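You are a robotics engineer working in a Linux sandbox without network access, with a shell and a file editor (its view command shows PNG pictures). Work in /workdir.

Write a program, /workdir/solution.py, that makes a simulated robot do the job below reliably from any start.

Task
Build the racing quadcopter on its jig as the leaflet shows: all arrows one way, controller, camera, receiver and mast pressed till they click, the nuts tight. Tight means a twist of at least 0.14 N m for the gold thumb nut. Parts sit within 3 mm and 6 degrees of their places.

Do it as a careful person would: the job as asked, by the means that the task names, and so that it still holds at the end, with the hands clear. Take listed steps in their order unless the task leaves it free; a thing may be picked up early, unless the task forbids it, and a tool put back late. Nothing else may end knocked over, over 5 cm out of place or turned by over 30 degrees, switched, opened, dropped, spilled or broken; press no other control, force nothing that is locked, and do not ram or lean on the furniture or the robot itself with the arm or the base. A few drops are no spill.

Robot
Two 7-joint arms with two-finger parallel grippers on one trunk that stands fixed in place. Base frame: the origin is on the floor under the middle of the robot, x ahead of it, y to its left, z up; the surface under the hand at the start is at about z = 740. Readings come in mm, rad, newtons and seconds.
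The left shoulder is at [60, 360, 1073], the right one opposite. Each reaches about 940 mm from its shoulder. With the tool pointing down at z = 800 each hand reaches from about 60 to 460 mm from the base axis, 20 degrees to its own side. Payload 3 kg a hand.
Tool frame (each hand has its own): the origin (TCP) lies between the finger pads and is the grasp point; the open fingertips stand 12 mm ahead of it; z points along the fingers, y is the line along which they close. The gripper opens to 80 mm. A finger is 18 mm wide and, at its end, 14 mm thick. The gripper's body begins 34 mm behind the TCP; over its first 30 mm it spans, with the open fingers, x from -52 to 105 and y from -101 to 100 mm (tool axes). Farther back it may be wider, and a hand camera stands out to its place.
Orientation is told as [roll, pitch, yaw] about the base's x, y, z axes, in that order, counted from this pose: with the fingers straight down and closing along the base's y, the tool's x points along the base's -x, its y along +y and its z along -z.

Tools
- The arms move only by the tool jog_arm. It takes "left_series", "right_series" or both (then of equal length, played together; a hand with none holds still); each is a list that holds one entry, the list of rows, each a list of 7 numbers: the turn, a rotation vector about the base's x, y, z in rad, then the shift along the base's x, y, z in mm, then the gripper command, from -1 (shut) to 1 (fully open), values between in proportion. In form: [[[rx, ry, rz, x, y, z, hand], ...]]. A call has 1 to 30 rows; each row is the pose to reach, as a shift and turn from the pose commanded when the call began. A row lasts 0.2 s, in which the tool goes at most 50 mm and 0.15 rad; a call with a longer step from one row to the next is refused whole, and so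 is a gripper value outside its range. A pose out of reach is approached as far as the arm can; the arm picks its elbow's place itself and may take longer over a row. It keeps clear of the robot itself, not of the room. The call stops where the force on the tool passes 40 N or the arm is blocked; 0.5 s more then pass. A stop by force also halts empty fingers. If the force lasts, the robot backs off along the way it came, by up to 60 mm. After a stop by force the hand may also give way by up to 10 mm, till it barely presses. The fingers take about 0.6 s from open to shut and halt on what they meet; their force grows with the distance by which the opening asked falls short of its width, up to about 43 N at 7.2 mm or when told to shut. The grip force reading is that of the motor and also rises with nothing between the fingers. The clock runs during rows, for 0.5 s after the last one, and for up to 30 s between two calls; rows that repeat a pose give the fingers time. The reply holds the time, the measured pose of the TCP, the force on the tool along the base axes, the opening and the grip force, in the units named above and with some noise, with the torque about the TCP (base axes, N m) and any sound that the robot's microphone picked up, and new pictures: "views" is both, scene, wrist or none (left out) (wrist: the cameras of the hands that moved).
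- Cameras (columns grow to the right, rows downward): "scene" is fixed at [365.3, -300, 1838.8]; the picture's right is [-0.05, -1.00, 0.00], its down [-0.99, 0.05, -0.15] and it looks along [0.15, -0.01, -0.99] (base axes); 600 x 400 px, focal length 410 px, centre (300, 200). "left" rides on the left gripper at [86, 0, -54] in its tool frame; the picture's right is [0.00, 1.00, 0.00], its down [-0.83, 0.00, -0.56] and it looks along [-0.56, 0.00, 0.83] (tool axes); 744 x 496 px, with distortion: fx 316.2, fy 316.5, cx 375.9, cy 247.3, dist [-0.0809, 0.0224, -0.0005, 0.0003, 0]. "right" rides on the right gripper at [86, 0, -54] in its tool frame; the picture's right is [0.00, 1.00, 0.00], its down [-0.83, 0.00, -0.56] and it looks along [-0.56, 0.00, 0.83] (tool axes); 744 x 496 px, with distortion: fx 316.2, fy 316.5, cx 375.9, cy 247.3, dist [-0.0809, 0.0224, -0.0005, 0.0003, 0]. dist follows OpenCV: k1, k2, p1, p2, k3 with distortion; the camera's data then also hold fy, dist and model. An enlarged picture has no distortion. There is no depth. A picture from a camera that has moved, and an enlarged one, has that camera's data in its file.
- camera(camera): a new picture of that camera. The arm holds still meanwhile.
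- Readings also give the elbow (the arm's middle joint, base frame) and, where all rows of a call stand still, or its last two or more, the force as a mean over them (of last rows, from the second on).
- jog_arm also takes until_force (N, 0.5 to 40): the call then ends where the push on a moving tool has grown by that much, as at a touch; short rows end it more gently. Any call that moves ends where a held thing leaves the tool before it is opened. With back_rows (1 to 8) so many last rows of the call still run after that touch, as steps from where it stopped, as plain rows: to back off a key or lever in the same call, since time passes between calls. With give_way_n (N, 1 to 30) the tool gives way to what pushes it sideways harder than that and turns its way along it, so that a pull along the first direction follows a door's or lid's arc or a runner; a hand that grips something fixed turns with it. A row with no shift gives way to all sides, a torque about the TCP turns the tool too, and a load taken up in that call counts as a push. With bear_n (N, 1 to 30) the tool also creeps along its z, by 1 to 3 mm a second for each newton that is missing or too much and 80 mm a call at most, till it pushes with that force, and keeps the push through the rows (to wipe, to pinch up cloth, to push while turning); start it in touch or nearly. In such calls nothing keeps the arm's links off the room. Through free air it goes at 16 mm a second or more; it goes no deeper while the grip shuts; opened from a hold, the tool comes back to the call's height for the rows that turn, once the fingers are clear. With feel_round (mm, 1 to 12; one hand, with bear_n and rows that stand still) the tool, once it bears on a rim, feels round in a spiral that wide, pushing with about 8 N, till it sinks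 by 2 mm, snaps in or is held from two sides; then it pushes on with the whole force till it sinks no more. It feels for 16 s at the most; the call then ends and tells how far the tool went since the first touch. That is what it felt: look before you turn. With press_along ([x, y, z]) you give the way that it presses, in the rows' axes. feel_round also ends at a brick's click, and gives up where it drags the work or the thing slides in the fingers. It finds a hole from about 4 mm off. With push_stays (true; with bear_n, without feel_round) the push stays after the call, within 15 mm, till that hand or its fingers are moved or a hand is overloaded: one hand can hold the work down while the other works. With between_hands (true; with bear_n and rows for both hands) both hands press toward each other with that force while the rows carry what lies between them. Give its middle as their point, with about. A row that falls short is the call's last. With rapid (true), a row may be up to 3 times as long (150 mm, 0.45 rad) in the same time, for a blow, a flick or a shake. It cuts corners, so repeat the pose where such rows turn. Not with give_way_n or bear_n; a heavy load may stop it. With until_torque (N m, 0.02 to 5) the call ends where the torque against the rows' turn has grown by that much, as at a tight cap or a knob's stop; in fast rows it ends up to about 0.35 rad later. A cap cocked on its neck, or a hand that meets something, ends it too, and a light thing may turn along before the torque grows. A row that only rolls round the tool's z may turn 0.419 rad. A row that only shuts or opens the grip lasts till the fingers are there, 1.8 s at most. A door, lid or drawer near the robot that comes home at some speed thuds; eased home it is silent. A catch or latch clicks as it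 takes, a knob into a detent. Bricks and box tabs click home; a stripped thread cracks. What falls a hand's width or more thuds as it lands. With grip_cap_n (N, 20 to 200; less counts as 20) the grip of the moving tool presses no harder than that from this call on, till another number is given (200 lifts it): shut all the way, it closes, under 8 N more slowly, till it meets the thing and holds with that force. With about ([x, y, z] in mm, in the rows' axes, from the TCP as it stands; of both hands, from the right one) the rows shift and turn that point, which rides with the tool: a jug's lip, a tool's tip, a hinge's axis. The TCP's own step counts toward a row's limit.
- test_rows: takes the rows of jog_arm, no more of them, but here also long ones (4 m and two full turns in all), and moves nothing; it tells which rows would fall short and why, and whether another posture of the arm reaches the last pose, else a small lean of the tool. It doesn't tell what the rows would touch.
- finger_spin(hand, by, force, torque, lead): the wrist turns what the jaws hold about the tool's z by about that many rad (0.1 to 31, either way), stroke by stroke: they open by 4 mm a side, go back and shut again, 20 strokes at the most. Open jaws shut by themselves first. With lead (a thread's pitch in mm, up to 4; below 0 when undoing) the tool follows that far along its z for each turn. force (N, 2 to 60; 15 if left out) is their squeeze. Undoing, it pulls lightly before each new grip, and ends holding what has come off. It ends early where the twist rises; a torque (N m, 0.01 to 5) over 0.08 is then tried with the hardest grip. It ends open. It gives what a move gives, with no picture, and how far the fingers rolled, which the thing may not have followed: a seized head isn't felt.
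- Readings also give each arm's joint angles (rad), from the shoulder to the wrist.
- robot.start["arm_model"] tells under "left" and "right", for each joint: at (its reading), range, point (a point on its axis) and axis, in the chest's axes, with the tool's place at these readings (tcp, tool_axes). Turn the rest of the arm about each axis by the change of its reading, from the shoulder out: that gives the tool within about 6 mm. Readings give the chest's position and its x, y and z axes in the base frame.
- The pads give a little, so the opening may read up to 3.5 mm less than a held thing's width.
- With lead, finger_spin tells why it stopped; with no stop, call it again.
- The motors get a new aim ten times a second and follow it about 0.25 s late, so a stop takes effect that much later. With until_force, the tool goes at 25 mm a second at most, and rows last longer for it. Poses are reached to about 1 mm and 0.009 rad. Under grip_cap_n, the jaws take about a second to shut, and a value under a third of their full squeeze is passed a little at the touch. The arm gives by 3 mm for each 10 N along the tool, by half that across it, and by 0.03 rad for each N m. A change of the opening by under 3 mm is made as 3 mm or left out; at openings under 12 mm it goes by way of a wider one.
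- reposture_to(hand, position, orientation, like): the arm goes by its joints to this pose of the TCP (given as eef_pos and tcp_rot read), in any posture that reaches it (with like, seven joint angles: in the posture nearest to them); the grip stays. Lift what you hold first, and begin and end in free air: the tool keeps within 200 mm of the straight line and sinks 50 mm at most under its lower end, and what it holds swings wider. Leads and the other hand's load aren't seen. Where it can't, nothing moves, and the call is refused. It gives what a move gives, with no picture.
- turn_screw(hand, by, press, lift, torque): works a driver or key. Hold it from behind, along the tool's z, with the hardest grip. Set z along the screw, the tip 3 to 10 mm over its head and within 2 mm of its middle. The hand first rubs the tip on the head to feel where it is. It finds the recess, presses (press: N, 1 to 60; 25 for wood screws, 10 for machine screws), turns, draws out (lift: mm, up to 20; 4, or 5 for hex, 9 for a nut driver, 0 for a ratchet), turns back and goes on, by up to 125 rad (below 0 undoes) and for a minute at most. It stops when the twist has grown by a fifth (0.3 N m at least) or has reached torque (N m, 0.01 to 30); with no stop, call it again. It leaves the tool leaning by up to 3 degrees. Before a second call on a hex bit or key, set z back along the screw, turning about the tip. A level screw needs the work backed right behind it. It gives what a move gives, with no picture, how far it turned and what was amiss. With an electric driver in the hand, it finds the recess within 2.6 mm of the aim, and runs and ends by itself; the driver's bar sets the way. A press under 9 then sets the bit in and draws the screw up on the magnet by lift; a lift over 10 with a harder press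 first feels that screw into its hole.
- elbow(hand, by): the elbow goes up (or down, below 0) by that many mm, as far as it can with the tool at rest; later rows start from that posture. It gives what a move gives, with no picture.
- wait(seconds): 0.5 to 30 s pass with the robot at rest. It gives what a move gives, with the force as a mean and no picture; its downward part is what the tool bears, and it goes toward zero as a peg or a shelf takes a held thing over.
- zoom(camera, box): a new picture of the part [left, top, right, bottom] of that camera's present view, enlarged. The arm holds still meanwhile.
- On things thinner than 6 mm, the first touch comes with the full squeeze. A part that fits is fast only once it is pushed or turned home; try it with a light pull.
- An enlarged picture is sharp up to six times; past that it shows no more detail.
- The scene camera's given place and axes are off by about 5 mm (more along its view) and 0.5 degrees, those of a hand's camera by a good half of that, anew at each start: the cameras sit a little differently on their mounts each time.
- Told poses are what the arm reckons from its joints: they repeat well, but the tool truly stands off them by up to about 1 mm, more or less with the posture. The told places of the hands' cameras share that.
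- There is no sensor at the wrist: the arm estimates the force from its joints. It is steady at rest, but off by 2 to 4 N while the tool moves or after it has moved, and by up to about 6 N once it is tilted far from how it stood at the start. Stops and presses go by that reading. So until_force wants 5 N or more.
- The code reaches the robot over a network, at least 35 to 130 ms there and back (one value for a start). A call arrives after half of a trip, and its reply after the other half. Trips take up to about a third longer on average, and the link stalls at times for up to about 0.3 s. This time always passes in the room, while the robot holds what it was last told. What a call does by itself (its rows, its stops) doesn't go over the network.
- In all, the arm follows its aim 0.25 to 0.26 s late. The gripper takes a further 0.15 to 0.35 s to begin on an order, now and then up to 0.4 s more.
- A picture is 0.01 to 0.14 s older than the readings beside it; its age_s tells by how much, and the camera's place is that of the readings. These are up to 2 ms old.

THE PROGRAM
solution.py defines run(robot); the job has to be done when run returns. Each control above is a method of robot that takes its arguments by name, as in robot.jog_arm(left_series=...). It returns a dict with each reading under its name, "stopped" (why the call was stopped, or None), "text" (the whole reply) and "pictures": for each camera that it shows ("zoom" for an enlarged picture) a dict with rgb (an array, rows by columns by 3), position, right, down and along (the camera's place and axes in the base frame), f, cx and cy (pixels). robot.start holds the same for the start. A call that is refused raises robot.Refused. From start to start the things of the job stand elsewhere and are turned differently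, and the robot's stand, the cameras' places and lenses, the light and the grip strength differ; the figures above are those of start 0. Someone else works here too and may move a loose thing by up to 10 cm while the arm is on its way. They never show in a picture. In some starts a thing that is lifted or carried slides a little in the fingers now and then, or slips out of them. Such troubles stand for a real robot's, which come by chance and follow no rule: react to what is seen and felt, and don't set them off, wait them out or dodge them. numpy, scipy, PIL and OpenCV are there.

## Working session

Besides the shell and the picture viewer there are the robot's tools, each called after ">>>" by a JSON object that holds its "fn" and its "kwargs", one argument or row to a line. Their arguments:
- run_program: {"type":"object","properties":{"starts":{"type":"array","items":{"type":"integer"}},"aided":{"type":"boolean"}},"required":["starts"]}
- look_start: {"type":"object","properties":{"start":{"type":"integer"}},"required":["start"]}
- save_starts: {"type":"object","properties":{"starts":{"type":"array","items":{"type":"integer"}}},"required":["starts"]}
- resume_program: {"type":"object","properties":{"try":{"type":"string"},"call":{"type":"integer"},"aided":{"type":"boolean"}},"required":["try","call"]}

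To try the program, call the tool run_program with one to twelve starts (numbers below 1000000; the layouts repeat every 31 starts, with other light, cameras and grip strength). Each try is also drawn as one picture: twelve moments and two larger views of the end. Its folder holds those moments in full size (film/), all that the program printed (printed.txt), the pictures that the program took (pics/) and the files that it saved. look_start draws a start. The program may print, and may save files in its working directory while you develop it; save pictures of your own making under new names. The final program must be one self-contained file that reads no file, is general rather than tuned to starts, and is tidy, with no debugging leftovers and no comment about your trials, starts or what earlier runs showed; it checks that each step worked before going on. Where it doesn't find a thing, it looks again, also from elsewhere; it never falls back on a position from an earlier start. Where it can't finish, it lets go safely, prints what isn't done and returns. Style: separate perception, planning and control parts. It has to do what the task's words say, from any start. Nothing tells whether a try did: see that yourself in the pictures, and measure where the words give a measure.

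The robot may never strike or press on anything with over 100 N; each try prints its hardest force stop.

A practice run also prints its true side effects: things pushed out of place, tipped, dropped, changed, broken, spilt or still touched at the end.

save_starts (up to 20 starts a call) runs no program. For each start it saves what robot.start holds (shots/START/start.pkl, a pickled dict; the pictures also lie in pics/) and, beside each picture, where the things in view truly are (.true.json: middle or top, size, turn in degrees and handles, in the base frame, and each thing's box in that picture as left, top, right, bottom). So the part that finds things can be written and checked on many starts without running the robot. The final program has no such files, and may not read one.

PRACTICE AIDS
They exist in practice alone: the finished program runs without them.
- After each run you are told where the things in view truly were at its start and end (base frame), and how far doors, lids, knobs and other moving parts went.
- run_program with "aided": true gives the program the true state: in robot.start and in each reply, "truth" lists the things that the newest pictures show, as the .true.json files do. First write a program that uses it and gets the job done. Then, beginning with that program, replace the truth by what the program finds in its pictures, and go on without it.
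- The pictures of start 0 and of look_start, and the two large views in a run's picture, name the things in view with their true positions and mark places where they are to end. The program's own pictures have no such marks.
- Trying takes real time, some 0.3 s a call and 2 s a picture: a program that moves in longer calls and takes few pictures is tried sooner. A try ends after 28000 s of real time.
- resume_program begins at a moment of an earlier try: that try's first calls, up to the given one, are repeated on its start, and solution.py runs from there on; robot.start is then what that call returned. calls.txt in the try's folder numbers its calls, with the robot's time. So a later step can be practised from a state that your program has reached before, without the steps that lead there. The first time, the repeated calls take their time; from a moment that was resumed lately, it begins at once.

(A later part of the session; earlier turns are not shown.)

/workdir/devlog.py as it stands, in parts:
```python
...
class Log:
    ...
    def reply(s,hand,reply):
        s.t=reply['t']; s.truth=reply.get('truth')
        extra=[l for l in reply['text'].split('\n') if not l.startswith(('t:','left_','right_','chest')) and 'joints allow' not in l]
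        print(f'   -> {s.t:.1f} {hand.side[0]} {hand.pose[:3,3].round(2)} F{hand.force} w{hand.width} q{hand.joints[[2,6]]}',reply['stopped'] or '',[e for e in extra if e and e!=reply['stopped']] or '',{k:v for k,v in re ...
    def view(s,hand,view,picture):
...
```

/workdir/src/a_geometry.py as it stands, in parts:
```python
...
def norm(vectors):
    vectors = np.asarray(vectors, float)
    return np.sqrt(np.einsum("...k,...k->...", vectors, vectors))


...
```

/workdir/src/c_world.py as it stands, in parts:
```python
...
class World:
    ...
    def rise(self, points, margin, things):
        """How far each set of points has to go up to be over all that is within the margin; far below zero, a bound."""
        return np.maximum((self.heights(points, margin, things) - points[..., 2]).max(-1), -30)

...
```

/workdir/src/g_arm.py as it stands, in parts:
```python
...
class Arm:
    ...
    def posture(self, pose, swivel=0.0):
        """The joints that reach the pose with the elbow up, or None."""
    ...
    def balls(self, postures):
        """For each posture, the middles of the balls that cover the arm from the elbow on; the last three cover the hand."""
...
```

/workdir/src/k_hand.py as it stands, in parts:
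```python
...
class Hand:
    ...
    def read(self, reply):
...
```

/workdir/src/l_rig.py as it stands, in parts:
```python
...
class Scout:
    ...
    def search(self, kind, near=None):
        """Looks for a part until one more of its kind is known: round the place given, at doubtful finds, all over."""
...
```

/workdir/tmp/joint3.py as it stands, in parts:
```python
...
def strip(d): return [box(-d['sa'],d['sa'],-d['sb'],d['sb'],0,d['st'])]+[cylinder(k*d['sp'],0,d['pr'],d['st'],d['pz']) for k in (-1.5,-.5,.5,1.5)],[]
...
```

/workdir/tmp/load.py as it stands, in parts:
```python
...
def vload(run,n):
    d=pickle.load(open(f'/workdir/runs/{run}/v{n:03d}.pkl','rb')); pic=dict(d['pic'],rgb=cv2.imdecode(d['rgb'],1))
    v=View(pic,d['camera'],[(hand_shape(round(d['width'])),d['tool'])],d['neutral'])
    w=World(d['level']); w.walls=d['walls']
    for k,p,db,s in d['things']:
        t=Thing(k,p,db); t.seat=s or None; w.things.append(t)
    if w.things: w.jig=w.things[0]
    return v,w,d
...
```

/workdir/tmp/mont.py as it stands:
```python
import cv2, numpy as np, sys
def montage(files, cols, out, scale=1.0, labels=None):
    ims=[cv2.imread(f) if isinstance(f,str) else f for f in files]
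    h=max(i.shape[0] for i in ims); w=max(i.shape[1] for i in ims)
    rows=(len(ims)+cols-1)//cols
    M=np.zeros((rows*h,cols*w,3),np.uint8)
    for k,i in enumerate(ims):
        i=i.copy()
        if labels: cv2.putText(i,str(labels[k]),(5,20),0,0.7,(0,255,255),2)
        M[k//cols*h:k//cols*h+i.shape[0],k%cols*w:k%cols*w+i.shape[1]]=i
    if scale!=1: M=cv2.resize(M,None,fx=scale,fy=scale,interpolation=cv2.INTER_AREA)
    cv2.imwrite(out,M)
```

View /workdir/tmp/o.png

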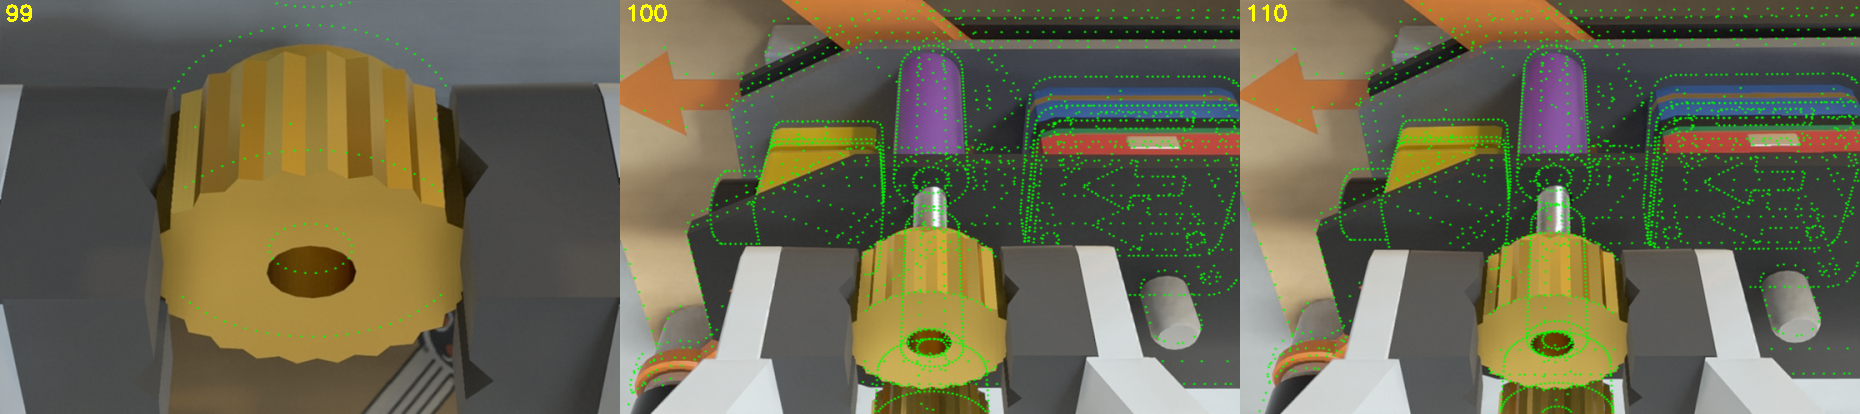

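```bash
cd /workdir; sed -n 250,290p src/e_detect.py; cat > tmp/st.py <<'EOF'
import sys,glob,re,numpy as np,collections
np.set_printoptions(suppress=True,precision=2,linewidth=170)
D=collections.defaultdict(list); S=collections.defaultdict(list)
num=lambda s:[float(x) for x in re.findall(r'-?\d+\.?\d*(?:e[-+]\d+)?',s)]
for pre in sys.argv[1:]:
  for f in sorted(glob.glob(f'/workdir/runs/{pre}*/log.txt')):
    kind=None
    for l in open(f):
        m=re.search(r'held ([a-z ]+) (\d.\d+)',l)
        if m: kind=m[1]; hs=float(m[2])
        if ' build ' in l: bs=num(l)[1]
        if '  down ' in l: v=num(l); D[kind].append([np.hypot(v[1],v[2]),v[3],np.hypot(v[7],v[8]),hs,bs])
        if 'seated?' in l: v=num(l); S[kind].append([v[1],np.linalg.norm(v[2:5]),abs(v[4]),np.hypot(v[5],v[6]),abs(v[7])])
for k,v in D.items():
    v=np.array(v); print(f'{k:13s} n{len(v):3d} lat {np.median(v[:,0]):.2f}/{v[:,0].max():.2f} z {v[:,1].min():.1f}..{np.median(v[:,1]):.1f}..{v[:,1].max():.1f} F {v[:,2].max():.1f} held {v[:,3].min():.2f} build {v[:,4].min():.2f}/{np.median(v[:,4]):.2f}', ('seated min %.2f max '%np.min(S[k],0)[0]+str(np.max(S[k],0)[1:])) if S[k] else '')
EOF
python3 tmp/st.py 020; grep -h "pressed" runs/020*/log.txt | sed 's/  */ /g' | awk '{print}' | cut -c1-100 | head -30; grep -c "leant\|touched" runs/020*/calls_log.txt; grep -h "leant\|passed\|40 N" runs/020*/calls_log.txt | cut -c1-330
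```

```text
               for score, pose, view in pattern.guesses(view, level, random, within) if score > 0.4]
    guesses.sort(key=lambda guess: -guess[0])
    found, tried = [], []
    for score, pose, view, pattern in guesses:
        middle = apply(pose, shape.middle)
        repeats = sum(other is pattern and norm(middle - place) < 8 + shape.radius / 3 for other, place in tried)
        sure = [entry for entry in found if entry.score > 0.6]
        if len(tried) > 8 + 6 * count or (len(sure) >= count and score < 0.7):
            break
        if (repeats >= 1 + (not any(overlap(kind, pose, kind, entry.pose) for entry in sure))
                or not within(middle) or any(overlap(kind, pose, t.kind, t.pose) for t in known if t.kind in KIT)):
            continue
        tried.append((pattern, middle))
        found.append(pin_down(pattern, pose, view, views, level, random))
    chosen = []
    for entry in sorted(found, key=lambda entry: -entry.score):
        if not any(overlap(kind, entry.pose, other.kind, other.pose) for other in chosen + list(known)):
            chosen.append(entry)
    return chosen[:count]


def find_wooden(kind, views, level, centre, known=()):
    """A wooden fixture within some 500 mm of the centre: its outline is laid over a plan of where wood shows."""
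    shape, pattern, pitch = SHAPES[kind], patterns(kind)[0], 4.0
    places = np.stack(np.mgrid[-450:450:pitch, -600:600:pitch], -1) + centre[:2]
    total, count = np.zeros((2,) + places.shape[:2], np.float32)
    for view in views:
        rows, columns, shown = view.cells(np.dstack([places, np.full(places.shape[:2], level + 6)]))
        total += shown * colour_maps(view)[pattern.main, rows, columns] / 255
        count += shown
    plan = (2 * total - count) / np.maximum(count, 1)
    for thing in known:
        plan[thing.heights(places, 0) > 0] = -0.5
    half = int(shape.radius / pitch) + 5
    first, _, owner, _ = shape.relief(shift(half * pitch, half * pitch), pitch)
    wood, body = np.zeros((2, 2 * half + 1, 2 * half + 1), np.float32)
    for layer, cells in ((wood, np.array(shape.colours + [None])[owner] == "wood"), (body, owner >= 0)):
        layer[tuple((np.argwhere(cells) + first).T)] = 1
    ring = cv2.dilate(body, np.ones((7, 7), np.uint8)) - wood
    stencil, peaks = 0.6 * wood / wood.sum() - 0.4 * ring / ring.sum(), []
    for yaw in np.arange(0, 180, 2.0):
bottom plate  n  8 lat 0.35/0.58 z -0.4..0.0..0.2 F 3.4 held 0.40 build 0.90/0.93 seated min 0.83 max [0.87 0.06 0.35 0.25]
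orange arm    n 14 lat 0.51/0.64 z -0.4..-0.1..0.4 F 4.1 held 0.77 build 0.74/0.85 seated min 0.73 max [0.98 0.68 0.44 0.34]
white arm     n 14 lat 0.39/1.05 z -0.3..0.2..0.6 F 4.4 held 0.55 build 0.77/0.83 seated min 0.74 max [1.21 1.   0.46 0.39]
deck plate    n  7 lat 0.52/0.72 z -0.3..-0.0..0.5 F 2.7 held 0.87 build 0.45/0.83 seated min 0.81 max [1.06 0.14 0.24 0.26]
power board   n  7 lat 0.44/0.83 z 0.7..1.1..1.5 F 2.9 held 0.88 build 0.42/0.73 seated min 0.90 max [1.21 1.13 0.24 0.42]
controller    n  7 lat 0.53/1.12 z 1.9..2.4..2.7 F 2.7 held 0.34 build 0.60/0.68 
receiver      n  7 lat 0.42/0.84 z 0.7..1.1..1.7 F 3.0 held 0.75 build 0.66/0.73 
camera        n  7 lat 0.40/0.56 z 1.0..1.6..2.6 F 3.0 held 0.83 build 0.38/0.77 
standoff      n 28 lat 0.44/1.14 z -0.4..0.0..0.5 F 4.1 held 0.91 build 0.44/0.65 seated min 0.43 max [2.18 1.14 2.48 1.76]
top plate     n  7 lat 0.46/0.60 z -0.2..-0.1..0.1 F 3.7 held 0.96 build 0.62/0.68 seated min 0.88 max [0.68 0.19 0.27 0.28]
nut           n 33 lat 0.59/1.74 z 3.6..4.4..8.2 F 4.5 held 0.71 build 0.31/0.68 
mast          n  6 lat 0.66/0.98 z 1.2..1.3..1.6 F 3.2 held 0.72 build 0.47/0.56 
 427.2 pressed [ 1.02 -0.03 1.06 -0.22 -0.23 -0.07] [ 0.1 -2.4 2.5] snap
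 485.8 pressed [ 0.47 0.04 -2.58 0. -0.04 -0.52] [-4.4 -3. 5.4] snap
 568.7 pressed [ 0.55 -0.1 -0.12 0.01 -0.03 0.04] [-1.8 -1.4 3.3] snap
 879.7 pressed [ 0.65 0.15 -0.05 -0.2 -0.56 0.06] [-0.7 -1.1 3. ] snap
 375.8 pressed [ 0.52 0.19 1.23 -0.02 -0.21 -0.15] [-1.3 -0.3 3.3] snap
 429.6 pressed [ 0.43 0.98 -1.88 0.26 -0.21 -0.3 ] [-8. -3.5 33.1] snap
 512.2 pressed [ 0.13 -0.31 -0.9 0.07 -0.26 0.08] [ 0.2 -2.2 1.1] snap
 927.6 pressed [ 0.33 0.35 0.26 -0.01 -0.54 0.06] [-1.1 -1.2 3.7] snap
 579.6 pressed [ 0.49 0.19 1.24 -0. -0.17 0.03] [-1.8 -1.5 1.8] snap
 631.7 pressed [ 0.1 0.14 0.59 -0.5 -0.2 -0.43] [ 0.4 -0.4 1.2] snap
 712.6 pressed [ 0.76 -0.08 0.97 0.46 -0.29 -0.11] [ 0. -0.7 0.8] snap
 393.1 pressed [ 0.52 0.23 1.06 -0.16 0.28 -0.08] [-1. 1.6 2.9] snap
 422.3 pressed [ 0.5 0.89 -2.22 -0.29 -0.25 -0.06] [-11.1 -2.7 30.9] snap
 483.8 pressed [ 0.9 0.33 0. 0.2 -0.02 -0.08] [-1.4 0.7 4.1] snap
 935.8 pressed [ 1.1 0.16 -1.64 -0.07 -0.43 -0.11] [-10. -3.1 30.6] snap
 406.4 pressed [ 0.47 0.59 1.29 0.15 -0.36 0.05] [-0.2 1.1 4.1] snap
 463.3 pressed [ 0.61 0.38 -0.9 0.23 -0.04 -0.29] [-0.8 1.6 3.3] snap
 542.1 pressed [ 0.76 0.31 0.38 0.19 -0.3 0.47] [0.5 0.9 4.3] snap
1021.1 pressed [ 0.67 0. -1.51 0.36 0.17 -0.06] [0.7 0.2 1.9] snap
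 442.7 pressed [ 0.35 0.22 0.85 0.02 -0.15 -0.08] [0. 0. 1.7] snap
 471.5 pressed [ 0.71 0.28 0.24 -0.31 -0. 0.13] [-1.6 -0.8 3.4] snap
 530.8 pressed [ 0.65 -0.15 0.52 0.65 -0.18 0.42] [-3.9 -0.7 3.7] snap
 845.8 pressed [ 1.26 0.62 0.19 0.01 -0.13 0. ] [-2.2 -0.9 1.4] snap
 403.2 pressed [ 1.49 0.38 1.11 0.12 -0.55 0.03] [0.9 1.5 1.7] snap
 438.6 pressed [ 0.18 -0.13 -0.18 0.13 -0.1 0.11] [ 1.4 -0.5 1.7] snap
 501.8 pressed [ 0.25 0.04 -1.76 -0.3 -0.38 -0. ] [-1. -2.3 3.1] snap
 932.0 pressed [ 1.44 0.08 -1.07 0.42 -0.47 -0.12] [-7.3 -6.9 28.8] snap
runs/020_start62/calls_log.txt:0
runs/020_start63/calls_log.txt:0
runs/020_start64/calls_log.txt:0
runs/020_start65/calls_log.txt:1
runs/020_start66/calls_log.txt:0
runs/020_start67/calls_log.txt:0
runs/020_start69/calls_log.txt:0
runs/020_start72/calls_log.txt:0
   -> 485.8 r [ 651.  -260.7  781.4] F[-4.4 -3.   5.4] w18.8 q[-0.03  1.71] stopped in row 10 (right hand): the force on the tool passed its limit at 40 N (the readings are from after the stop); the commanded pose is now the measured one ['heard: snap', 'stops so far: 1, the hardest at 40 N'] {'heard': 'snap', 'stops so far': '1
   -> 487.4 r [ 650.9 -260.7  781.4] F[-0.8 -1.4  0.2] w31.6 q[-0.03  1.71]  ['stops so far: 1, the hardest at 40 N'] {'right_mean force': [-0.85, -1.41, 0.57], 'stops so far': '1, the hardest at 40 N'}
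   -> 488.6 r [ 651.8 -260.6  790.3] F[-1.1 -1.2 -0.8] w31.6 q[-0.03  1.71]  ['stops so far: 1, the hardest at 40 N'] {'stops so far': '1, the hardest at 40 N'}
   -> 490.3 r [ 651.8 -260.7  790.3] F[-1.  -1.2 -0.8] w80.0 q[-0.03  1.71]  ['stops so far: 1, the hardest at 40 N'] {'right_mean force': [-1.02, -1.16, -0.84], 'stops so far': '1, the hardest at 40 N'}
   -> 491.6 r [ 651.5 -261.6  910.1] F[-0.5 -0.8 -1.1] w80.0 q[-0.05  1.72]  ['stops so far: 1, the hardest at 40 N'] {'stops so far': '1, the hardest at 40 N'}
   -> 493.8 r [ 634.5 -658.7  801.9] F[0.5 0.  1. ] w80.0 q[-0.02  1.51]  ['stops so far: 1, the hardest at 40 N'] {'stops so far': '1, the hardest at 40 N'}
   -> 494.6 r [ 634.8 -658.7  801.8] F[0.4 0.1 0.9] w80.0 q[-0.02  1.51]  ['stops so far: 1, the hardest at 40 N'] {'right_mean force': [0.45, 0.16, 0.87], 'stops so far': '1, the hardest at 40 N'}
   -> 496.1 r [ 646.3 -678.1  767.1] F[-1.2 -0.8  0.7] w80.0 q[-0.04  1.51]  ['stops so far: 1, the hardest at 40 N'] {'stops so far': '1, the hardest at 40 N'}
   -> 497.5 r [ 646.2 -677.9  767.1] F[-1.2 -0.8  0.7] w37.4 q[-0.04  1.51]  ['stops so far: 1, the hardest at 40 N'] {'right_mean force': [-1.08, -0.77, 0.75], 'stops so far': '1, the hardest at 40 N'}
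   -> 498.5 r [ 645.9 -678.1  760.2] F[-0.2 -1.7  0.4] w37.4 q[-0.05  1.51]  ['stops so far: 1, the hardest at 40 N'] {'stops so far': '1, the hardest at 40 N'}
   -> 500.0 r [ 647.2 -677.   757.2] F[-0.6 -1.4  1.2] w37.4 q[-0.05  1.52]  ['stops so far: 1, the hardest at 40 N'] {'stops so far': '1, the hardest at 40 N'}
   -> 501.1 r [ 646.9 -677.7  757.3] F[-0.4 -1.4  0.9] w23.6 q[-0.05  1.52]  ['stops so far: 1, the hardest at 40 N'] {'right_mean force': [-0.43, -1.38, 0.88], 'stops so far': '1, the hardest at 40 N'}
   -> 502.3 r [ 647.5 -677.6  769.6] F[-0.3 -0.8 -0.6] w23.6 q[-0.04  1.49]  ['stops so far: 1, the hardest at 40 N'] {'stops so far': '1, the hardest at 40 N'}
   -> 503.1 r [ 646.9 -677.3  789.5] F[-0.2 -0.2  0. ] w23.6 q[-0.01  1.45]  ['stops so far: 1, the hardest at 40 N'] {'stops so far': '1, the hardest at 40 N'}
   -> 510.5 r [ 584.9 -384.9  887.3] F[ 0.4 -1.9  0.3] w23.6 q[ 0.03 -3.16]  ['stops so far: 1, the hardest at 40 N'] {'stops so far': '1, the hardest at 40 N'}
   -> 512.0 r [ 635.3 -515.2  767.4] F[ 1.  -0.3  1.8] w23.6 q[ 0.03 -3.29]  ['stops so far: 1, the hardest at 40 N'] {'stops so far': '1, the hardest at 40 N'}
   -> 513.2 r [ 635.8 -514.3  760.3] F[ 1.3 -1.3  1.7] w23.6 q[ 0.03 -3.29]  ['stops so far: 1, the hardest at 40 N'] {'stops so far': '1, the hardest at 40 N'}
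   -> 514.4 r [ 636.8 -515.6  758. ] F[ 1.2 -0.9  1.6] w23.6 q[ 0.03 -3.29]  ['stops so far: 1, the hardest at 40 N'] {'stops so far': '1, the hardest at 40 N'}
   -> 515.6 r [ 636.7 -515.6  756.7] F[ 0.6 -0.8  0.5] w33.6 q[ 0.03 -3.29]  ['stops so far: 1, the hardest at 40 N'] {'right_mean force': [0.6, -0.72, 1.24], 'stops so far': '1, the hardest at 40 N'}
   -> 516.8 r [ 636.3 -515.8  767.2] F[ 1.1 -0.4 -0.8] w33.6 q[ 0.03 -3.29]  ['stops so far: 1, the hardest at 40 N'] {'stops so far': '1, the hardest at 40 N'}
   -> 517.5 r [ 636.  -515.6  783.3] F[ 1. -2.  0.] w33.6 q[ 0.03 -3.29]  ['stops so far: 1, the hardest at 40 N'] {'stops so far': '1, the hardest at 40 N'}
   -> 519.1 r [ 636.  -515.5  783.5] F[ 1.  -1.9  0.4] w80.0 q[ 0.03 -3.29]  ['stops so far: 1, the hardest at 40 N'] {'right_mean force': [0.88, -1.84, 0.32], 'stops so far': '1, the hardest at 40 N'}
   -> 521.2 r [ 640.1 -538.1  800.5] F[-0.4  0.  -0.8] w80.0 q[-0.01 -2.35]  ['stops so far: 1, the hardest at 40 N'] {'stops so far': '1, the hardest at 40 N'}
   -> 522.0 r [ 640.3 -538.2  800.7] F[-0.4 -0.1 -1. ] w80.0 q[-0.01 -2.35]  ['stops so far: 1, the hardest at 40 N'] {'right_mean force': [-0.45, -0.12, -0.92], 'stops so far': '1, the hardest at 40 N'}
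   -> 523.3 r [ 643.1 -517.   766. ] F[ 0.1 -1.1 -0.2] w80.0 q[ 0.02 -2.36]  ['stops so far: 1, the hardest at 40 N'] {'stops so far': '1, the hardest at 40 N'}
   -> 524.7 r [ 642.8 -516.8  765.9] F[ 0.2 -1.1 -0.3] w43.9 q[ 0.02 -2.36]  ['stops so far: 1, the hardest at 40 N'] {'right_mean force': [0.16, -1.09, -0.15], 'stops so far': '1, the hardest at 40 N'}
   -> 525.7 r [ 641.4 -516.5  759.2] F[-0.2 -1.4  0.7] w43.9 q[ 0.02 -2.37]  ['stops so far: 1, the hardest at 40 N'] {'stops so far': '1, the hardest at 40 N'}
   -> 527.1 r [ 642.8 -517.   755.5] F[-0.6 -0.8  0.8] w43.9 q[ 0.02 -2.36]  ['stops so far: 1, the hardest at 40 N'] {'stops so far': '1, the hardest at 40 N'}
   -> 528.3 r [ 642.8 -517.   755.6] F[-0.6 -0.9  0.8] w30.6 q[ 0.02 -2.36]  ['stops so far: 1, the hardest at 40 N'] {'right_mean force': [-0.61, -0.82, 0.82], 'stops so far': '1, the hardest at 40 N'}
   -> 529.5 r [ 642.9 -516.9  767. ] F[ 0.3 -0.7 -2. ] w30.6 q[ 0.02 -2.35]  ['stops so far: 1, the hardest at 40 N'] {'stops so far': '1, the hardest at 40 N'}
   -> 530.2 r [ 642.6 -516.6  786.9] F[-0.3 -0.2 -2.1] w30.6 q[ 0.01 -2.34]  ['stops so far: 1, the hardest at 40 N'] {'stops so far': '1, the hardest at 40 N'}
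   -> 535.1 r [ 641.8 -517.9  811. ] F[ 1.4 -0.7 -1.4] w30.6 q[-0.01  0.49]  ['stops so far: 1, the hardest at 40 N'] {'stops so far': '1, the hardest at 40 N'}
   -> 536.0 r [ 642.1 -518.   765.9] F[ 0.6 -0.5 -0.3] w30.6 q[-0.01  0.47]  ['stops so far: 1, the hardest at 40 N'] {'stops so far': '1, the hardest at 40 N'}
   -> 537.2 r [ 641.8 -517.9  759. ] F[ 1.  -0.8  0.4] w30.6 q[-0.01  0.47]  ['stops so far: 1, the hardest at 40 N'] {'stops so far': '1, the hardest at 40 N'}
   -> 538.4 r [ 641.8 -517.8  756.4] F[ 0.7 -0.7  1.1] w30.6 q[-0.01  0.46]  ['stops so far: 1, the hardest at 40 N'] {'stops so far': '1, the hardest at 40 N'}
   -> 539.4 r [ 641.7 -517.8  755.3] F[ 1.  -0.5  0.3] w40.6 q[-0.01  0.46]  ['stops so far: 1, the hardest at 40 N'] {'right_mean force': [0.73, -0.57, 1.01], 'stops so far': '1, the hardest at 40 N'}
   -> 540.6 r [ 641.7 -518.   766.2] F[ 1.4 -0.9 -1.6] w40.6 q[-0.01  0.46]  ['stops so far: 1, the hardest at 40 N'] {'stops so far': '1, the hardest at 40 N'}
   -> 541.4 r [ 641.1 -517.4  781.3] F[ 0.8 -0.7 -1. ] w40.6 q[-0.01  0.47]  ['stops so far: 1, the hardest at 40 N'] {'stops so far': '1, the hardest at 40 N'}
   -> 542.6 r [ 641.3 -517.4  781.8] F[ 0.9 -0.8 -0.6] w79.6 q[-0.01  0.47]  ['stops so far: 1, the hardest at 40 N'] {'right_mean force': [0.92, -0.86, -0.59], 'stops so far': '1, the hardest at 40 N'}
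   -> 545.1 r [ 644.1 -513.1  856.3] F[-0.2 -1.1 -0.6] w79.6 q[ 0.02 -0.78]  ['stops so far: 1, the hardest at 40 N'] {'stops so far': '1, the hardest at 40 N'}
   -> 546.0 r [ 644.2 -512.9  811.4] F[-0.9 -1.3  0.8] w79.6 q[ 0.02 -0.77]  ['stops so far: 1, the hardest at 40 N'] {'stops so far': '1, the hardest at 40 N'}
   -> 546.8 r [ 644.1 -513.   811.3] F[-0.7 -1.1  0.4] w79.6 q[ 0.02 -0.77]  ['stops so far: 1, the hardest at 40 N'] {'right_mean force': [-0.74, -1.1, 0.5], 'stops so far': '1, the hardest at 40 N'}
   -> 548.1 r [ 643.4 -512.4  770.8] F[ 0.3 -0.3  0.5] w79.6 q[ 0.02 -0.77]  ['stops so far: 1, the hardest at 40 N'] {'stops so far': '1, the hardest at 40 N'}
   -> 549.5 r [ 643.5 -512.3  771. ] F[ 0.3 -0.3  0.4] w32.4 q[ 0.02 -0.77]  ['stops so far: 1, the hardest at 40 N'] {'right_mean force': [0.25, -0.3, 0.41], 'stops so far': '1, the hardest at 40 N'}
   -> 550.5 r [ 643.7 -512.3  764.6] F[ 0.1 -0.4  0.8] w32.4 q[ 0.02 -0.77]  ['stops so far: 1, the hardest at 40 N'] {'stops so far': '1, the hardest at 40 N'}
   -> 551.9 r [ 643.7 -512.   761.1] F[-0.7  0.5  0.7] w32.4 q[ 0.01 -0.76]  ['stops so far: 1, the hardest at 40 N'] {'stops so far': '1, the hardest at 40 N'}
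   -> 553.1 r [ 643.7 -511.9  761.1] F[-0.7  0.6  0.7] w18.4 q[ 0.01 -0.76]  ['stops so far: 1, the hardest at 40 N'] {'right_mean force': [-0.67, 0.54, 0.68], 'stops so far': '1, the hardest at 40 N'}
   -> 554.3 r [ 643.6 -512.2  772.6] F[-0.6 -0.2 -0.8] w18.4 q[ 0.01 -0.76]  ['stops so far: 1, the hardest at 40 N'] {'stops so far': '1, the hardest at 40 N'}
   -> 555.2 r [ 643.6 -512.3  792.8] F[ 0.  -0.8  0.3] w18.4 q[ 0.01 -0.76]  ['stops so far: 1, the hardest at 40 N'] {'stops so far': '1, the hardest at 40 N'}
   -> 556.5 r [ 644.  -512.4  837.6] F[-0.5 -0.4  0.1] w18.4 q[ 0.01 -0.76]  ['stops so far: 1, the hardest at 40 N'] {'stops so far': '1, the hardest at 40 N'}
   -> 558.3 r [ 650.5 -381.   804.7] F[ 0.2 -1.9 -0.7] w18.4 q[ 0.   -1.56]  ['stops so far: 1, the hardest at 40 N'] {'stops so far': '1, the hardest at 40 N'}
   -> 559.1 r [ 649.9 -380.9  801. ] F[-0.4 -1.6 -0.2] w18.4 q[ 0.   -1.56]  ['stops so far: 1, the hardest at 40 N'] {'stops so far': '1, the hardest at 40 N'}
   -> 559.9 r [ 649.7 -380.7  801.4] F[-0.1 -1.4 -0.3] w18.4 q[ 0.   -1.56]  ['stops so far: 1, the hardest at 40 N'] {'right_mean force': [-0.07, -1.35, -0.27], 'stops so far': '1, the hardest at 40 N'}
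< truncated lines 142-938 >
...  -> 850.6 r [ 626.8 -178.3  851.4] F[-0.4 -1.  -1.4] w10.4 q[-0.01  1.09]  ['stops so far: 1, the hardest at 40 N'] {'stops so far': '1, the hardest at 40 N'}
   -> 851.3 r [ 626.8 -179.2  845.8] F[-0.3 -1.  -1.1] w10.4 q[-0.02  1.1 ]  ['stops so far: 1, the hardest at 40 N'] {'stops so far': '1, the hardest at 40 N'}
   -> 852.1 r [ 626.8 -179.   846.1] F[-0.2 -1.  -1.1] w10.4 q[-0.01  1.1 ]  ['stops so far: 1, the hardest at 40 N'] {'right_mean force': [-0.24, -1.09, -1.16], 'stops so far': '1, the hardest at 40 N'}
   -> 853.2 r [ 628.5 -178.3  844.8] F[-0.6 -1.4 -0.9] w10.4 q[-0.01  1.1 ]  ['stops so far: 1, the hardest at 40 N'] {'stops so far': '1, the hardest at 40 N'}
   -> 854.0 r [ 628.6 -178.4  843.5] F[-1.8 -0.9 -1.6] w10.4 q[-0.01  1.09]  ['stops so far: 1, the hardest at 40 N'] {'stops so far': '1, the hardest at 40 N'}
   -> 854.8 r [ 627.3 -178.7  841. ] F[ 0.3 -1.5 -1.8] w10.4 q[-0.01  1.1 ]  ['stops so far: 1, the hardest at 40 N'] {'stops so far': '1, the hardest at 40 N'}
   -> 856.3 r [ 628.5 -177.9  837.5] F[-0.8 -2.5 -1. ] w10.4 q[-0.01  1.09]  ['stops so far: 1, the hardest at 40 N'] {'stops so far': '1, the hardest at 40 N'}
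   -> 859.7 r [ 628.6 -178.8  799.9] F[-0.8 -1.1  5.7] w10.4 q[-0.02  1.1 ]  ['stops so far: 1, the hardest at 40 N'] {'stops so far': '1, the hardest at 40 N'}
   -> 861.3 r [ 628.5 -178.9  799.8] F[-1.1 -2.1 -1.9] w24.4 q[-0.02  1.1 ]  ['stops so far: 1, the hardest at 40 N'] {'right_mean force': [-0.84, -2.01, -1.06], 'stops so far': '1, the hardest at 40 N'}
   -> 862.4 r [ 628.4 -178.9  806.5] F[-2.5 -1.  -2.8] w24.4 q[-0.02  1.1 ]  ['stops so far: 1, the hardest at 40 N'] {'stops so far': '1, the hardest at 40 N'}
   -> 863.2 r [ 628.5 -178.9  806.5] F[-2.4 -1.  -2.6] w24.4 q[-0.02  1.1 ]  ['stops so far: 1, the hardest at 40 N'] {'right_mean force': [-2.44, -1.08, -2.69], 'stops so far': '1, the hardest at 40 N'}
   -> 864.8 r [ 628.4 -178.6  806.4] F[-2.7 -2.4 -1.8] w79.2 q[-0.02  1.1 ]  ['stops so far: 1, the hardest at 40 N'] {'right_mean force': [-2.58, -1.86, -2.07], 'stops so far': '1, the hardest at 40 N'}
   -> 865.8 r [ 628.1 -178.7  851.3] F[-0.3 -1.2 -2.3] w79.2 q[-0.02  1.1 ]  ['stops so far: 1, the hardest at 40 N'] {'stops so far': '1, the hardest at 40 N'}
   -> 867.8 r [649.8  21.6 814.8] F[ 1.2 -1.  -3. ] w79.2 q[-0.66  1.79]  ['stops so far: 1, the hardest at 40 N'] {'stops so far': '1, the hardest at 40 N'}
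   -> 868.5 r [650.   21.3 814.9] F[ 0.5 -0.3 -3.5] w79.2 q[-0.65  1.79]  ['stops so far: 1, the hardest at 40 N'] {'right_mean force': [0.68, -0.53, -3.45], 'stops so far': '1, the hardest at 40 N'}
   -> 870.1 r [649.6  21.8 774.8] F[-1.3 -1.5  0.2] w79.2 q[-0.31  1.95]  ['stops so far: 1, the hardest at 40 N'] {'stops so far': '1, the hardest at 40 N'}
   -> 871.1 r [649.7  21.9 774.5] F[-1.  -2.4  0.1] w71.2 q[-0.31  1.94]  ['stops so far: 1, the hardest at 40 N'] {'right_mean force': [-1.08, -2.39, -0.05], 'stops so far': '1, the hardest at 40 N'}
   -> 872.0 r [648.8  21.8 767.4] F[ 0.7 -1.  -0.8] w71.2 q[-0.3   1.94]  ['stops so far: 1, the hardest at 40 N'] {'stops so far': '1, the hardest at 40 N'}
   -> 873.4 r [649.3  21.9 764.8] F[ 0.1 -2.4 -2.7] w71.2 q[-0.3   1.94]  ['stops so far: 1, the hardest at 40 N'] {'stops so far': '1, the hardest at 40 N'}
   -> 875.1 r [649.2  21.9 764.7] F[-0.3 -1.  -1.9] w57.2 q[-0.3   1.94]  ['stops so far: 1, the hardest at 40 N'] {'right_mean force': [-0.25, -1.36, -1.96], 'stops so far': '1, the hardest at 40 N'}
   -> 876.3 r [649.1  21.1 776.8] F[ 0.9 -0.3 -3.8] w57.2 q[-0.3   1.94]  ['stops so far: 1, the hardest at 40 N'] {'stops so far': '1, the hardest at 40 N'}
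   -> 877.0 r [649.2  21.  797.1] F[ 0.4  0.  -2.9] w57.2 q[-0.31  1.94]  ['stops so far: 1, the hardest at 40 N'] {'stops so far': '1, the hardest at 40 N'}
   -> 878.4 r [649.3  20.8 917.2] F[ 0.4 -1.  -5.1] w57.2 q[-0.3   2.01]  ['stops so far: 1, the hardest at 40 N'] {'stops so far': '1, the hardest at 40 N'}
   -> 880.1 r [ 649.8 -218.8  829.1] F[ 0.9 -1.1 -2.3] w57.2 q[-0.02  1.78]  ['stops so far: 1, the hardest at 40 N'] {'stops so far': '1, the hardest at 40 N'}
   -> 880.8 r [ 649.7 -219.1  826.2] F[ 1.2 -0.5 -0.9] w57.2 q[-0.02  1.78]  ['stops so far: 1, the hardest at 40 N'] {'stops so far': '1, the hardest at 40 N'}
   -> 881.6 r [ 649.7 -219.1  826.2] F[ 1.3 -0.5 -1. ] w57.2 q[-0.02  1.78]  ['stops so far: 1, the hardest at 40 N'] {'right_mean force': [1.18, -0.5, -1.11], 'stops so far': '1, the hardest at 40 N'}
   -> 882.7 r [ 650.9 -218.9  823.8] F[-0.3 -0.9 -1.7] w57.2 q[-0.02  1.78]  ['stops so far: 1, the hardest at 40 N'] {'stops so far': '1, the hardest at 40 N'}
   -> 883.5 r [ 650.7 -218.9  822.2] F[-2.2 -1.3 -0.4] w57.2 q[-0.02  1.78]  ['stops so far: 1, the hardest at 40 N'] {'stops so far': '1, the hardest at 40 N'}
   -> 884.3 r [ 650.8 -218.9  820.5] F[-2.6  0.6  0. ] w57.2 q[-0.02  1.78]  ['stops so far: 1, the hardest at 40 N'] {'stops so far': '1, the hardest at 40 N'}
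   -> 885.8 r [ 650.6 -219.   815.4] F[-2.  -0.3 -0.6] w57.2 q[-0.02  1.78]  ['stops so far: 1, the hardest at 40 N'] {'stops so far': '1, the hardest at 40 N'}
   -> 887.2 r [ 650.9 -219.   808.7] F[-1.  -2.5  3.8] w57.2 q[-0.02  1.78]  ['stops so far: 1, the hardest at 40 N'] {'stops so far': '1, the hardest at 40 N'}
   -> 888.8 r [ 650.8 -219.   808.7] F[-0.4 -0.4 -0.9] w71.2 q[-0.02  1.78]  ['stops so far: 1, the hardest at 40 N'] {'right_mean force': [0.34, -1.17, -0.54], 'stops so far': '1, the hardest at 40 N'}
   -> 889.9 r [ 650.9 -218.9  816.3] F[-0.6 -2.5 -6. ] w71.2 q[-0.02  1.78]  ['stops so far: 1, the hardest at 40 N'] {'stops so far': '1, the hardest at 40 N'}
   -> 890.7 r [ 650.9 -218.9  816.2] F[-0.8 -2.5 -6. ] w71.2 q[-0.02  1.78]  ['stops so far: 1, the hardest at 40 N'] {'right_mean force': [-0.7, -2.51, -6.04], 'stops so far': '1, the hardest at 40 N'}
   -> 892.1 r [ 650.9 -218.9  816.2] F[-0.5 -2.5 -6.1] w80.0 q[-0.02  1.78]  ['stops so far: 1, the hardest at 40 N'] {'right_mean force': [-0.67, -2.52, -6.08], 'stops so far': '1, the hardest at 40 N'}
   -> 893.5 r [ 651.1 -218.7  936.5] F[-0.6 -2.9 -3.2] w80.0 q[-0.03  1.79]  ['stops so far: 1, the hardest at 40 N'] {'stops so far': '1, the hardest at 40 N'}
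   -> 896.5 r [ 799.  -295.3  804.4] F[-0.2 -0.9 -3.9] w80.0 q[0.01 0.14]  ['stops so far: 1, the hardest at 40 N'] {'stops so far': '1, the hardest at 40 N'}
   -> 897.2 r [ 799.  -295.1  804.6] F[-1.3  0.3 -2.3] w80.0 q[0.01 0.13]  ['stops so far: 1, the hardest at 40 N'] {'right_mean force': [-0.67, -0.32, -3.13], 'stops so far': '1, the hardest at 40 N'}
   -> 898.8 r [ 771.9 -374.5  804.7] F[-0.9 -1.2 -3.3] w80.0 q[ 0.   -0.01]  ['stops so far: 1, the hardest at 40 N'] {'stops so far': '1, the hardest at 40 N'}
   -> 899.5 r [ 771.8 -374.5  804.7] F[ 0.6 -1.5 -2.2] w80.0 q[ 0.   -0.01]  ['stops so far: 1, the hardest at 40 N'] {'right_mean force': [0.42, -1.45, -2.35], 'stops so far': '1, the hardest at 40 N'}
   -> 901.0 r [ 774.3 -374.1  764. ] F[-1.4 -0.7 -0.8] w80.0 q[-0.01  0.29]  ['stops so far: 1, the hardest at 40 N'] {'stops so far': '1, the hardest at 40 N'}
   -> 902.4 r [ 773.3 -374.1  764.3] F[-1.2 -1.1 -1.8] w33.6 q[-0.01  0.29]  ['stops so far: 1, the hardest at 40 N'] {'right_mean force': [-1.16, -1.21, -1.26], 'stops so far': '1, the hardest at 40 N'}
   -> 903.3 r [ 774.2 -373.6  757.5] F[-0.8 -1.6  0.7] w33.6 q[-0.01  0.29]  ['stops so far: 1, the hardest at 40 N'] {'stops so far': '1, the hardest at 40 N'}
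   -> 904.7 r [ 774.  -373.7  754.4] F[-0.2 -2.  -0.6] w33.6 q[-0.01  0.29]  ['stops so far: 1, the hardest at 40 N'] {'stops so far': '1, the hardest at 40 N'}
   -> 905.9 r [ 774.  -373.7  754.5] F[-0.3 -1.9 -0.4] w20.0 q[-0.01  0.29]  ['stops so far: 1, the hardest at 40 N'] {'right_mean force': [-0.19, -1.91, -0.46], 'stops so far': '1, the hardest at 40 N'}
   -> 907.0 r [ 774.1 -374.   766. ] F[-1.1 -1.9 -4. ] w20.0 q[-0.01  0.29]  ['stops so far: 1, the hardest at 40 N'] {'stops so far': '1, the hardest at 40 N'}
   -> 907.8 r [ 773.3 -373.9  785.1] F[-0.4 -0.8 -3.2] w20.0 q[-0.01  0.29]  ['stops so far: 1, the hardest at 40 N'] {'stops so far': '1, the hardest at 40 N'}
   -> 909.0 r [ 773.5 -374.2  829.6] F[-0.3 -0.9 -3. ] w20.0 q[-0.01  0.29]  ['stops so far: 1, the hardest at 40 N'] {'stops so far': '1, the hardest at 40 N'}
   -> 910.6 r [ 671.6 -258.8  835.3] F[ 0.9 -1.1 -1.4] w20.0 q[0.   0.17]  ['stops so far: 1, the hardest at 40 N'] {'stops so far': '1, the hardest at 40 N'}
   -> 911.3 r [ 672.  -260.3  829.9] F[ 0.  -1.7 -0.1] w20.0 q[0.01 0.16]  ['stops so far: 1, the hardest at 40 N'] {'stops so far': '1, the hardest at 40 N'}
   -> 912.1 r [ 671.9 -260.2  829.5] F[-0.5 -1.7 -0.1] w20.0 q[0.01 0.16]  ['stops so far: 1, the hardest at 40 N'] {'right_mean force': [-0.46, -1.65, -0.1], 'stops so far': '1, the hardest at 40 N'}
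   -> 913.2 r [ 673.1 -257.7  828.9] F[-0.9 -2.9 -0.8] w20.0 q[0.   0.17]  ['stops so far: 1, the hardest at 40 N'] {'stops so far': '1, the hardest at 40 N'}
   -> 914.0 r [ 673.5 -259.3  827.6] F[-0.9  0.4 -1.1] w20.0 q[0.01 0.16]  ['stops so far: 1, the hardest at 40 N'] {'stops so far': '1, the hardest at 40 N'}
   -> 914.8 r [ 673.4 -258.3  825.4] F[-0.5 -1.9 -2. ] w20.0 q[0.   0.17]  ['stops so far: 1, the hardest at 40 N'] {'stops so far': '1, the hardest at 40 N'}
   -> 916.3 r [ 673.6 -258.8  821.1] F[ 1.2 -0.8 -1.5] w20.0 q[0.   0.17]  ['stops so far: 1, the hardest at 40 N'] {'stops so far': '1, the hardest at 40 N'}
   -> 917.4 r [ 674.1 -258.9  821. ] F[-2.8 -0.7 -1. ] w20.0 q[0.01 0.16] stopped in row 3 (right hand): the force on the tool changed by as much as was asked; the commanded pose now lies on the row's line, as far along as the tool got ['stops so far: 1, the hardest at 40 N'] {'stops so far': '1, the hardest at 40 N', 'stopped i
   -> 918.8 r [ 674.1 -259.   821. ] F[-2.2 -1.6 -1.1] w32.8 q[0.01 0.16]  ['stops so far: 1, the hardest at 40 N'] {'right_mean force': [-2.36, -1.23, -0.79], 'stops so far': '1, the hardest at 40 N'}
   -> 919.9 r [ 673.9 -259.   830.9] F[-2.1 -1.2 -3.2] w32.8 q[0.01 0.16]  ['stops so far: 1, the hardest at 40 N'] {'stops so far': '1, the hardest at 40 N'}
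   -> 921.4 r [ 674.  -259.1  830.9] F[-0.3 -2.8 -2.5] w80.0 q[0.01 0.15]  ['stops so far: 1, the hardest at 40 N'] {'right_mean force': [-1.15, -1.92, -3.02], 'stops so far': '1, the hardest at 40 N'}
   -> 922.5 r [ 608.5 -231.6  875.9] F[-0.4 -0.6 -3.2] w80.0 q[0.02 0.23]  ['stops so far: 1, the hardest at 40 N'] {'stops so far': '1, the hardest at 40 N'}
   -> 924.2 r [ 487.2 -356.4  804.6] F[-0.2  1.  -1.2] w80.0 q[-0.02 -0.03]  ['stops so far: 1, the hardest at 40 N'] {'stops so far': '1, the hardest at 40 N'}
   -> 924.9 r [ 487.5 -356.3  804.5] F[-0.4  0.9 -1.2] w80.0 q[-0.02 -0.03]  ['stops so far: 1, the hardest at 40 N'] {'right_mean force': [-0.39, 0.87, -1.2], 'stops so far': '1, the hardest at 40 N'}
   -> 926.2 r [ 489.4 -354.9  764.6] F[-1.2 -0.3 -1.9] w80.0 q[-0.02 -0.01]  ['stops so far: 1, the hardest at 40 N'] {'stops so far': '1, the hardest at 40 N'}
   -> 927.5 r [ 489.1 -354.9  764.6] F[-1.3 -0.3 -1.6] w33.6 q[-0.02 -0.01]  ['stops so far: 1, the hardest at 40 N'] {'right_mean force': [-1.15, -0.38, -1.81], 'stops so far': '1, the hardest at 40 N'}
   -> 928.5 r [ 489.3 -355.6  756.8] F[ 0.3  0.  -2.4] w33.6 q[-0.02 -0.02]  ['stops so far: 1, the hardest at 40 N'] {'stops so far': '1, the hardest at 40 N'}
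   -> 929.7 r [ 488.2 -355.1  754.4] F[ 0.3 -0.9 -3.1] w33.6 q[-0.01 -0.02]  ['stops so far: 1, the hardest at 40 N'] {'stops so far': '1, the hardest at 40 N'}
   -> 930.8 r [ 488.2 -355.1  754.5] F[ 0.4 -0.7 -3.2] w20.0 q[-0.01 -0.02]  ['stops so far: 1, the hardest at 40 N'] {'right_mean force': [0.24, -0.88, -3.12], 'stops so far': '1, the hardest at 40 N'}
   -> 932.0 r [ 488.  -355.4  765.8] F[-0.3 -2.5 -3.8] w20.0 q[-0.01 -0.02]  ['stops so far: 1, the hardest at 40 N'] {'stops so far': '1, the hardest at 40 N'}
   -> 932.7 r [ 488.1 -355.5  785.8] F[-0.9 -2.1 -2.4] w20.0 q[-0.02 -0.01]  ['stops so far: 1, the hardest at 40 N'] {'stops so far': '1, the hardest at 40 N'}
   -> 935.1 r [ 579.4 -232.9  879.3] F[ 1.2 -2.1 -2.1] w20.0 q[0.02 0.24]  ['stops so far: 1, the hardest at 40 N'] {'stops so far': '1, the hardest at 40 N'}
   -> 936.9 r [ 626.2 -259.2  834.9] F[-0.4 -2.1 -1.9] w20.0 q[0.01 0.17]  ['stops so far: 1, the hardest at 40 N'] {'stops so far': '1, the hardest at 40 N'}
   -> 937.7 r [ 626.3 -259.4  830.8] F[ 0.  -1.2 -2.7] w20.0 q[0.   0.18]  ['stops so far: 1, the hardest at 40 N'] {'stops so far': '1, the hardest at 40 N'}
   -> 938.5 r [ 626.4 -259.6  830.9] F[ 0.3 -1.  -1.2] w20.0 q[0.   0.18]  ['stops so far: 1, the hardest at 40 N'] {'right_mean force': [0.44, -1.05, -1.05], 'stops so far': '1, the hardest at 40 N'}
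   -> 939.6 r [ 628.1 -258.2  829.1] F[-0.9 -0.1 -1.1] w20.0 q[0.   0.18]  ['stops so far: 1, the hardest at 40 N'] {'stops so far': '1, the hardest at 40 N'}
   -> 940.4 r [ 627.1 -259.2  827. ] F[-0.3 -0.9 -3.2] w20.0 q[0.01 0.17]  ['stops so far: 1, the hardest at 40 N'] {'stops so far': '1, the hardest at 40 N'}
   -> 941.3 r [ 628.1 -257.8  825.9] F[ 0.9 -1.8 -2.6] w20.0 q[0.   0.18]  ['stops so far: 1, the hardest at 40 N'] {'stops so far': '1, the hardest at 40 N'}
   -> 943.0 r [ 628.3 -258.9  821.2] F[-0.8 -1.2  0.8] w20.0 q[0.   0.18]  ['stops so far: 1, the hardest at 40 N'] {'stops so far': '1, the hardest at 40 N'}
   -> 944.3 r [ 628.1 -258.9  821.2] F[-1.  -1.3 -1.6] w20.0 q[0.01 0.18] stopped in row 3 (right hand): the force on the tool changed by as much as was asked; the commanded pose now lies on the row's line, as far along as the tool got ['stops so far: 1, the hardest at 40 N'] {'stops so far': '1, the hardest at 40 N', 'stopped i
   -> 945.4 r [ 628.1 -258.9  821.1] F[-0.5 -1.4 -2.5] w33.2 q[0.01 0.18]  ['stops so far: 1, the hardest at 40 N'] {'right_mean force': [-0.73, -1.22, -2.17], 'stops so far': '1, the hardest at 40 N'}
   -> 946.6 r [ 628.2 -258.9  830.7] F[-1.4 -1.8 -3.7] w33.2 q[0.01 0.18]  ['stops so far: 1, the hardest at 40 N'] {'stops so far': '1, the hardest at 40 N'}
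   -> 948.3 r [ 628.1 -259.   830.9] F[-1.3 -1.  -2. ] w79.6 q[0.01 0.18]  ['stops so far: 1, the hardest at 40 N'] {'right_mean force': [-1.14, -1.45, -2.51], 'stops so far': '1, the hardest at 40 N'}
   -> 950.8 r [ 379.5 -379.6  989.6] F[ 1.6 -1.5 -1.2] w79.6 q[-0.01 -0.06]  ['stops so far: 1, the hardest at 40 N'] {'stops so far': '1, the hardest at 40 N'}
   -> 89.1 r [ 872.2 -416.8  818.3] F[ 0.7 -1.4  0.7] w26.7 q[ 0.32 -3.38] stopped in row 4 (right hand): the arm was blocked; the commanded pose is now the measured one ['the right forearm leant on something, up to 12 N', 'stops so far: 1'] {'the right forearm leant on something, up to 12 N': '', 'stops so far': 1, 'stopped in 
```

```bash
cd /workdir; sed -i "s/ and 'joints allow' not in l\]/ and 'joints allow' not in l and not l.startswith('stops so far')]/; s/if 'allow' not in k and 'left_mean' not in k and/if 'allow' not in k and '_mean' not in k and not k.startswith(('stop','the ')) and/; s/reply\['stopped'\] or '',/(reply['stopped'] or '').split('; the comm')[0],/" devlog.py
cat > tmp/d3.py <<'EOF'
exec(open('/workdir/tmp/load.py').read())
import re
for f in sorted(glob.glob('runs/0[12][890]_*/calls_log.txt')):
    run=f.split('/')[1]; v=0; last=None
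    for l in open(f):
        if l.strip().startswith('view'): v=int(l.split()[1])
        if 'leant' in l and v!=last:
            last=v; m=re.search(r'-> (\S+) (\w) \[(.*?)\].*q\[(.*?)\]',l); p=np.array(m[3].split(),float); q3,q7=map(float,m[4].split())
            _,w,d=vload(run,v); side='right' if m[2]=='r' else 'left'
            arm=Arm(pickle.load(open(f"shots/{int(run.split('start')[1])%31}/start.pkl",'rb')),side); T=d['tool'].copy(); 
            far=norm(T[:3,3]-p); T[:3,3]=p; q=arm.posture(T,q3)
            if q is None or abs(q[6]-q7)>.1: print(run,m[1],'no match',round(far)); continue
            b=arm.balls(q[None])[0]; out,dist=w.walls[0]
            print(run,m[1],re.search(r'the \w+ (.*?) leant.*?(\d+) N',l).groups(),q,'wall',(dist-b@out-BALL_RADII).round()[:11],'things',round(w.rise((b[:11,None]+BALL_RADII[:11,None,None]*BALL).reshape(-1,3),4,w.things).item()))
EOF
python3 tmp/d3.py | cut -c1-250
```

```text
018_start38 110.0 ("was blocked; the commanded pose is now the measured one ['the right forearm", '13') [-0.3   0.96  0.29  1.34 -0.79  0.78 -2.35] wall [ 97.  10.  61. 125.  81.  99. 116.  54.  70. 109. 131.] things -30
018_start44 90.2 ("was blocked (forearm on something outside); the commanded pose is now the measured one ['the right forearm", '20') [-0.36  1.1   0.52  1.13 -0.69  0.87 -3.17] wall [ 90.  10.  87. 158. 117. 120. 122.  56.  79. 127. 158.] things -30
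018_start44 149.8 no match 252
018_start44 154.9 ("was blocked; the commanded pose is now the measured one ['the right forearm", '15') [-0.32  1.07  0.42  1.18 -0.42  0.89 -0.21] wall [ 95.  12.  80. 153. 106. 102.  96.  57.  79. 126. 155.] things -30
018_start44 199.2 no match 169
018_start44 327.7 no match 193
018_start59 108.3 no match 329
018_start59 275.5 no match 427
018_start59 428.1 no match 323
018_start61 107.0 no match 240
018_start61 115.8 ("was blocked; the commanded pose is now the measured one ['the right forearm", '12') [-0.36  1.03  0.5   1.32 -0.44  0.78 -3.02] wall [ 92.  10. 109. 182. 147. 138. 127.  61.  89. 143. 178.] things -30
020_start65 89.1 ("was blocked; the commanded pose is now the measured one ['the right forearm", '12') [-0.29  1.12  0.32  1.08 -0.14  0.76 -3.38] wall [ 97.  12.  50. 123.  66.  54.  40.  52.  68. 109. 131.] things -30
```

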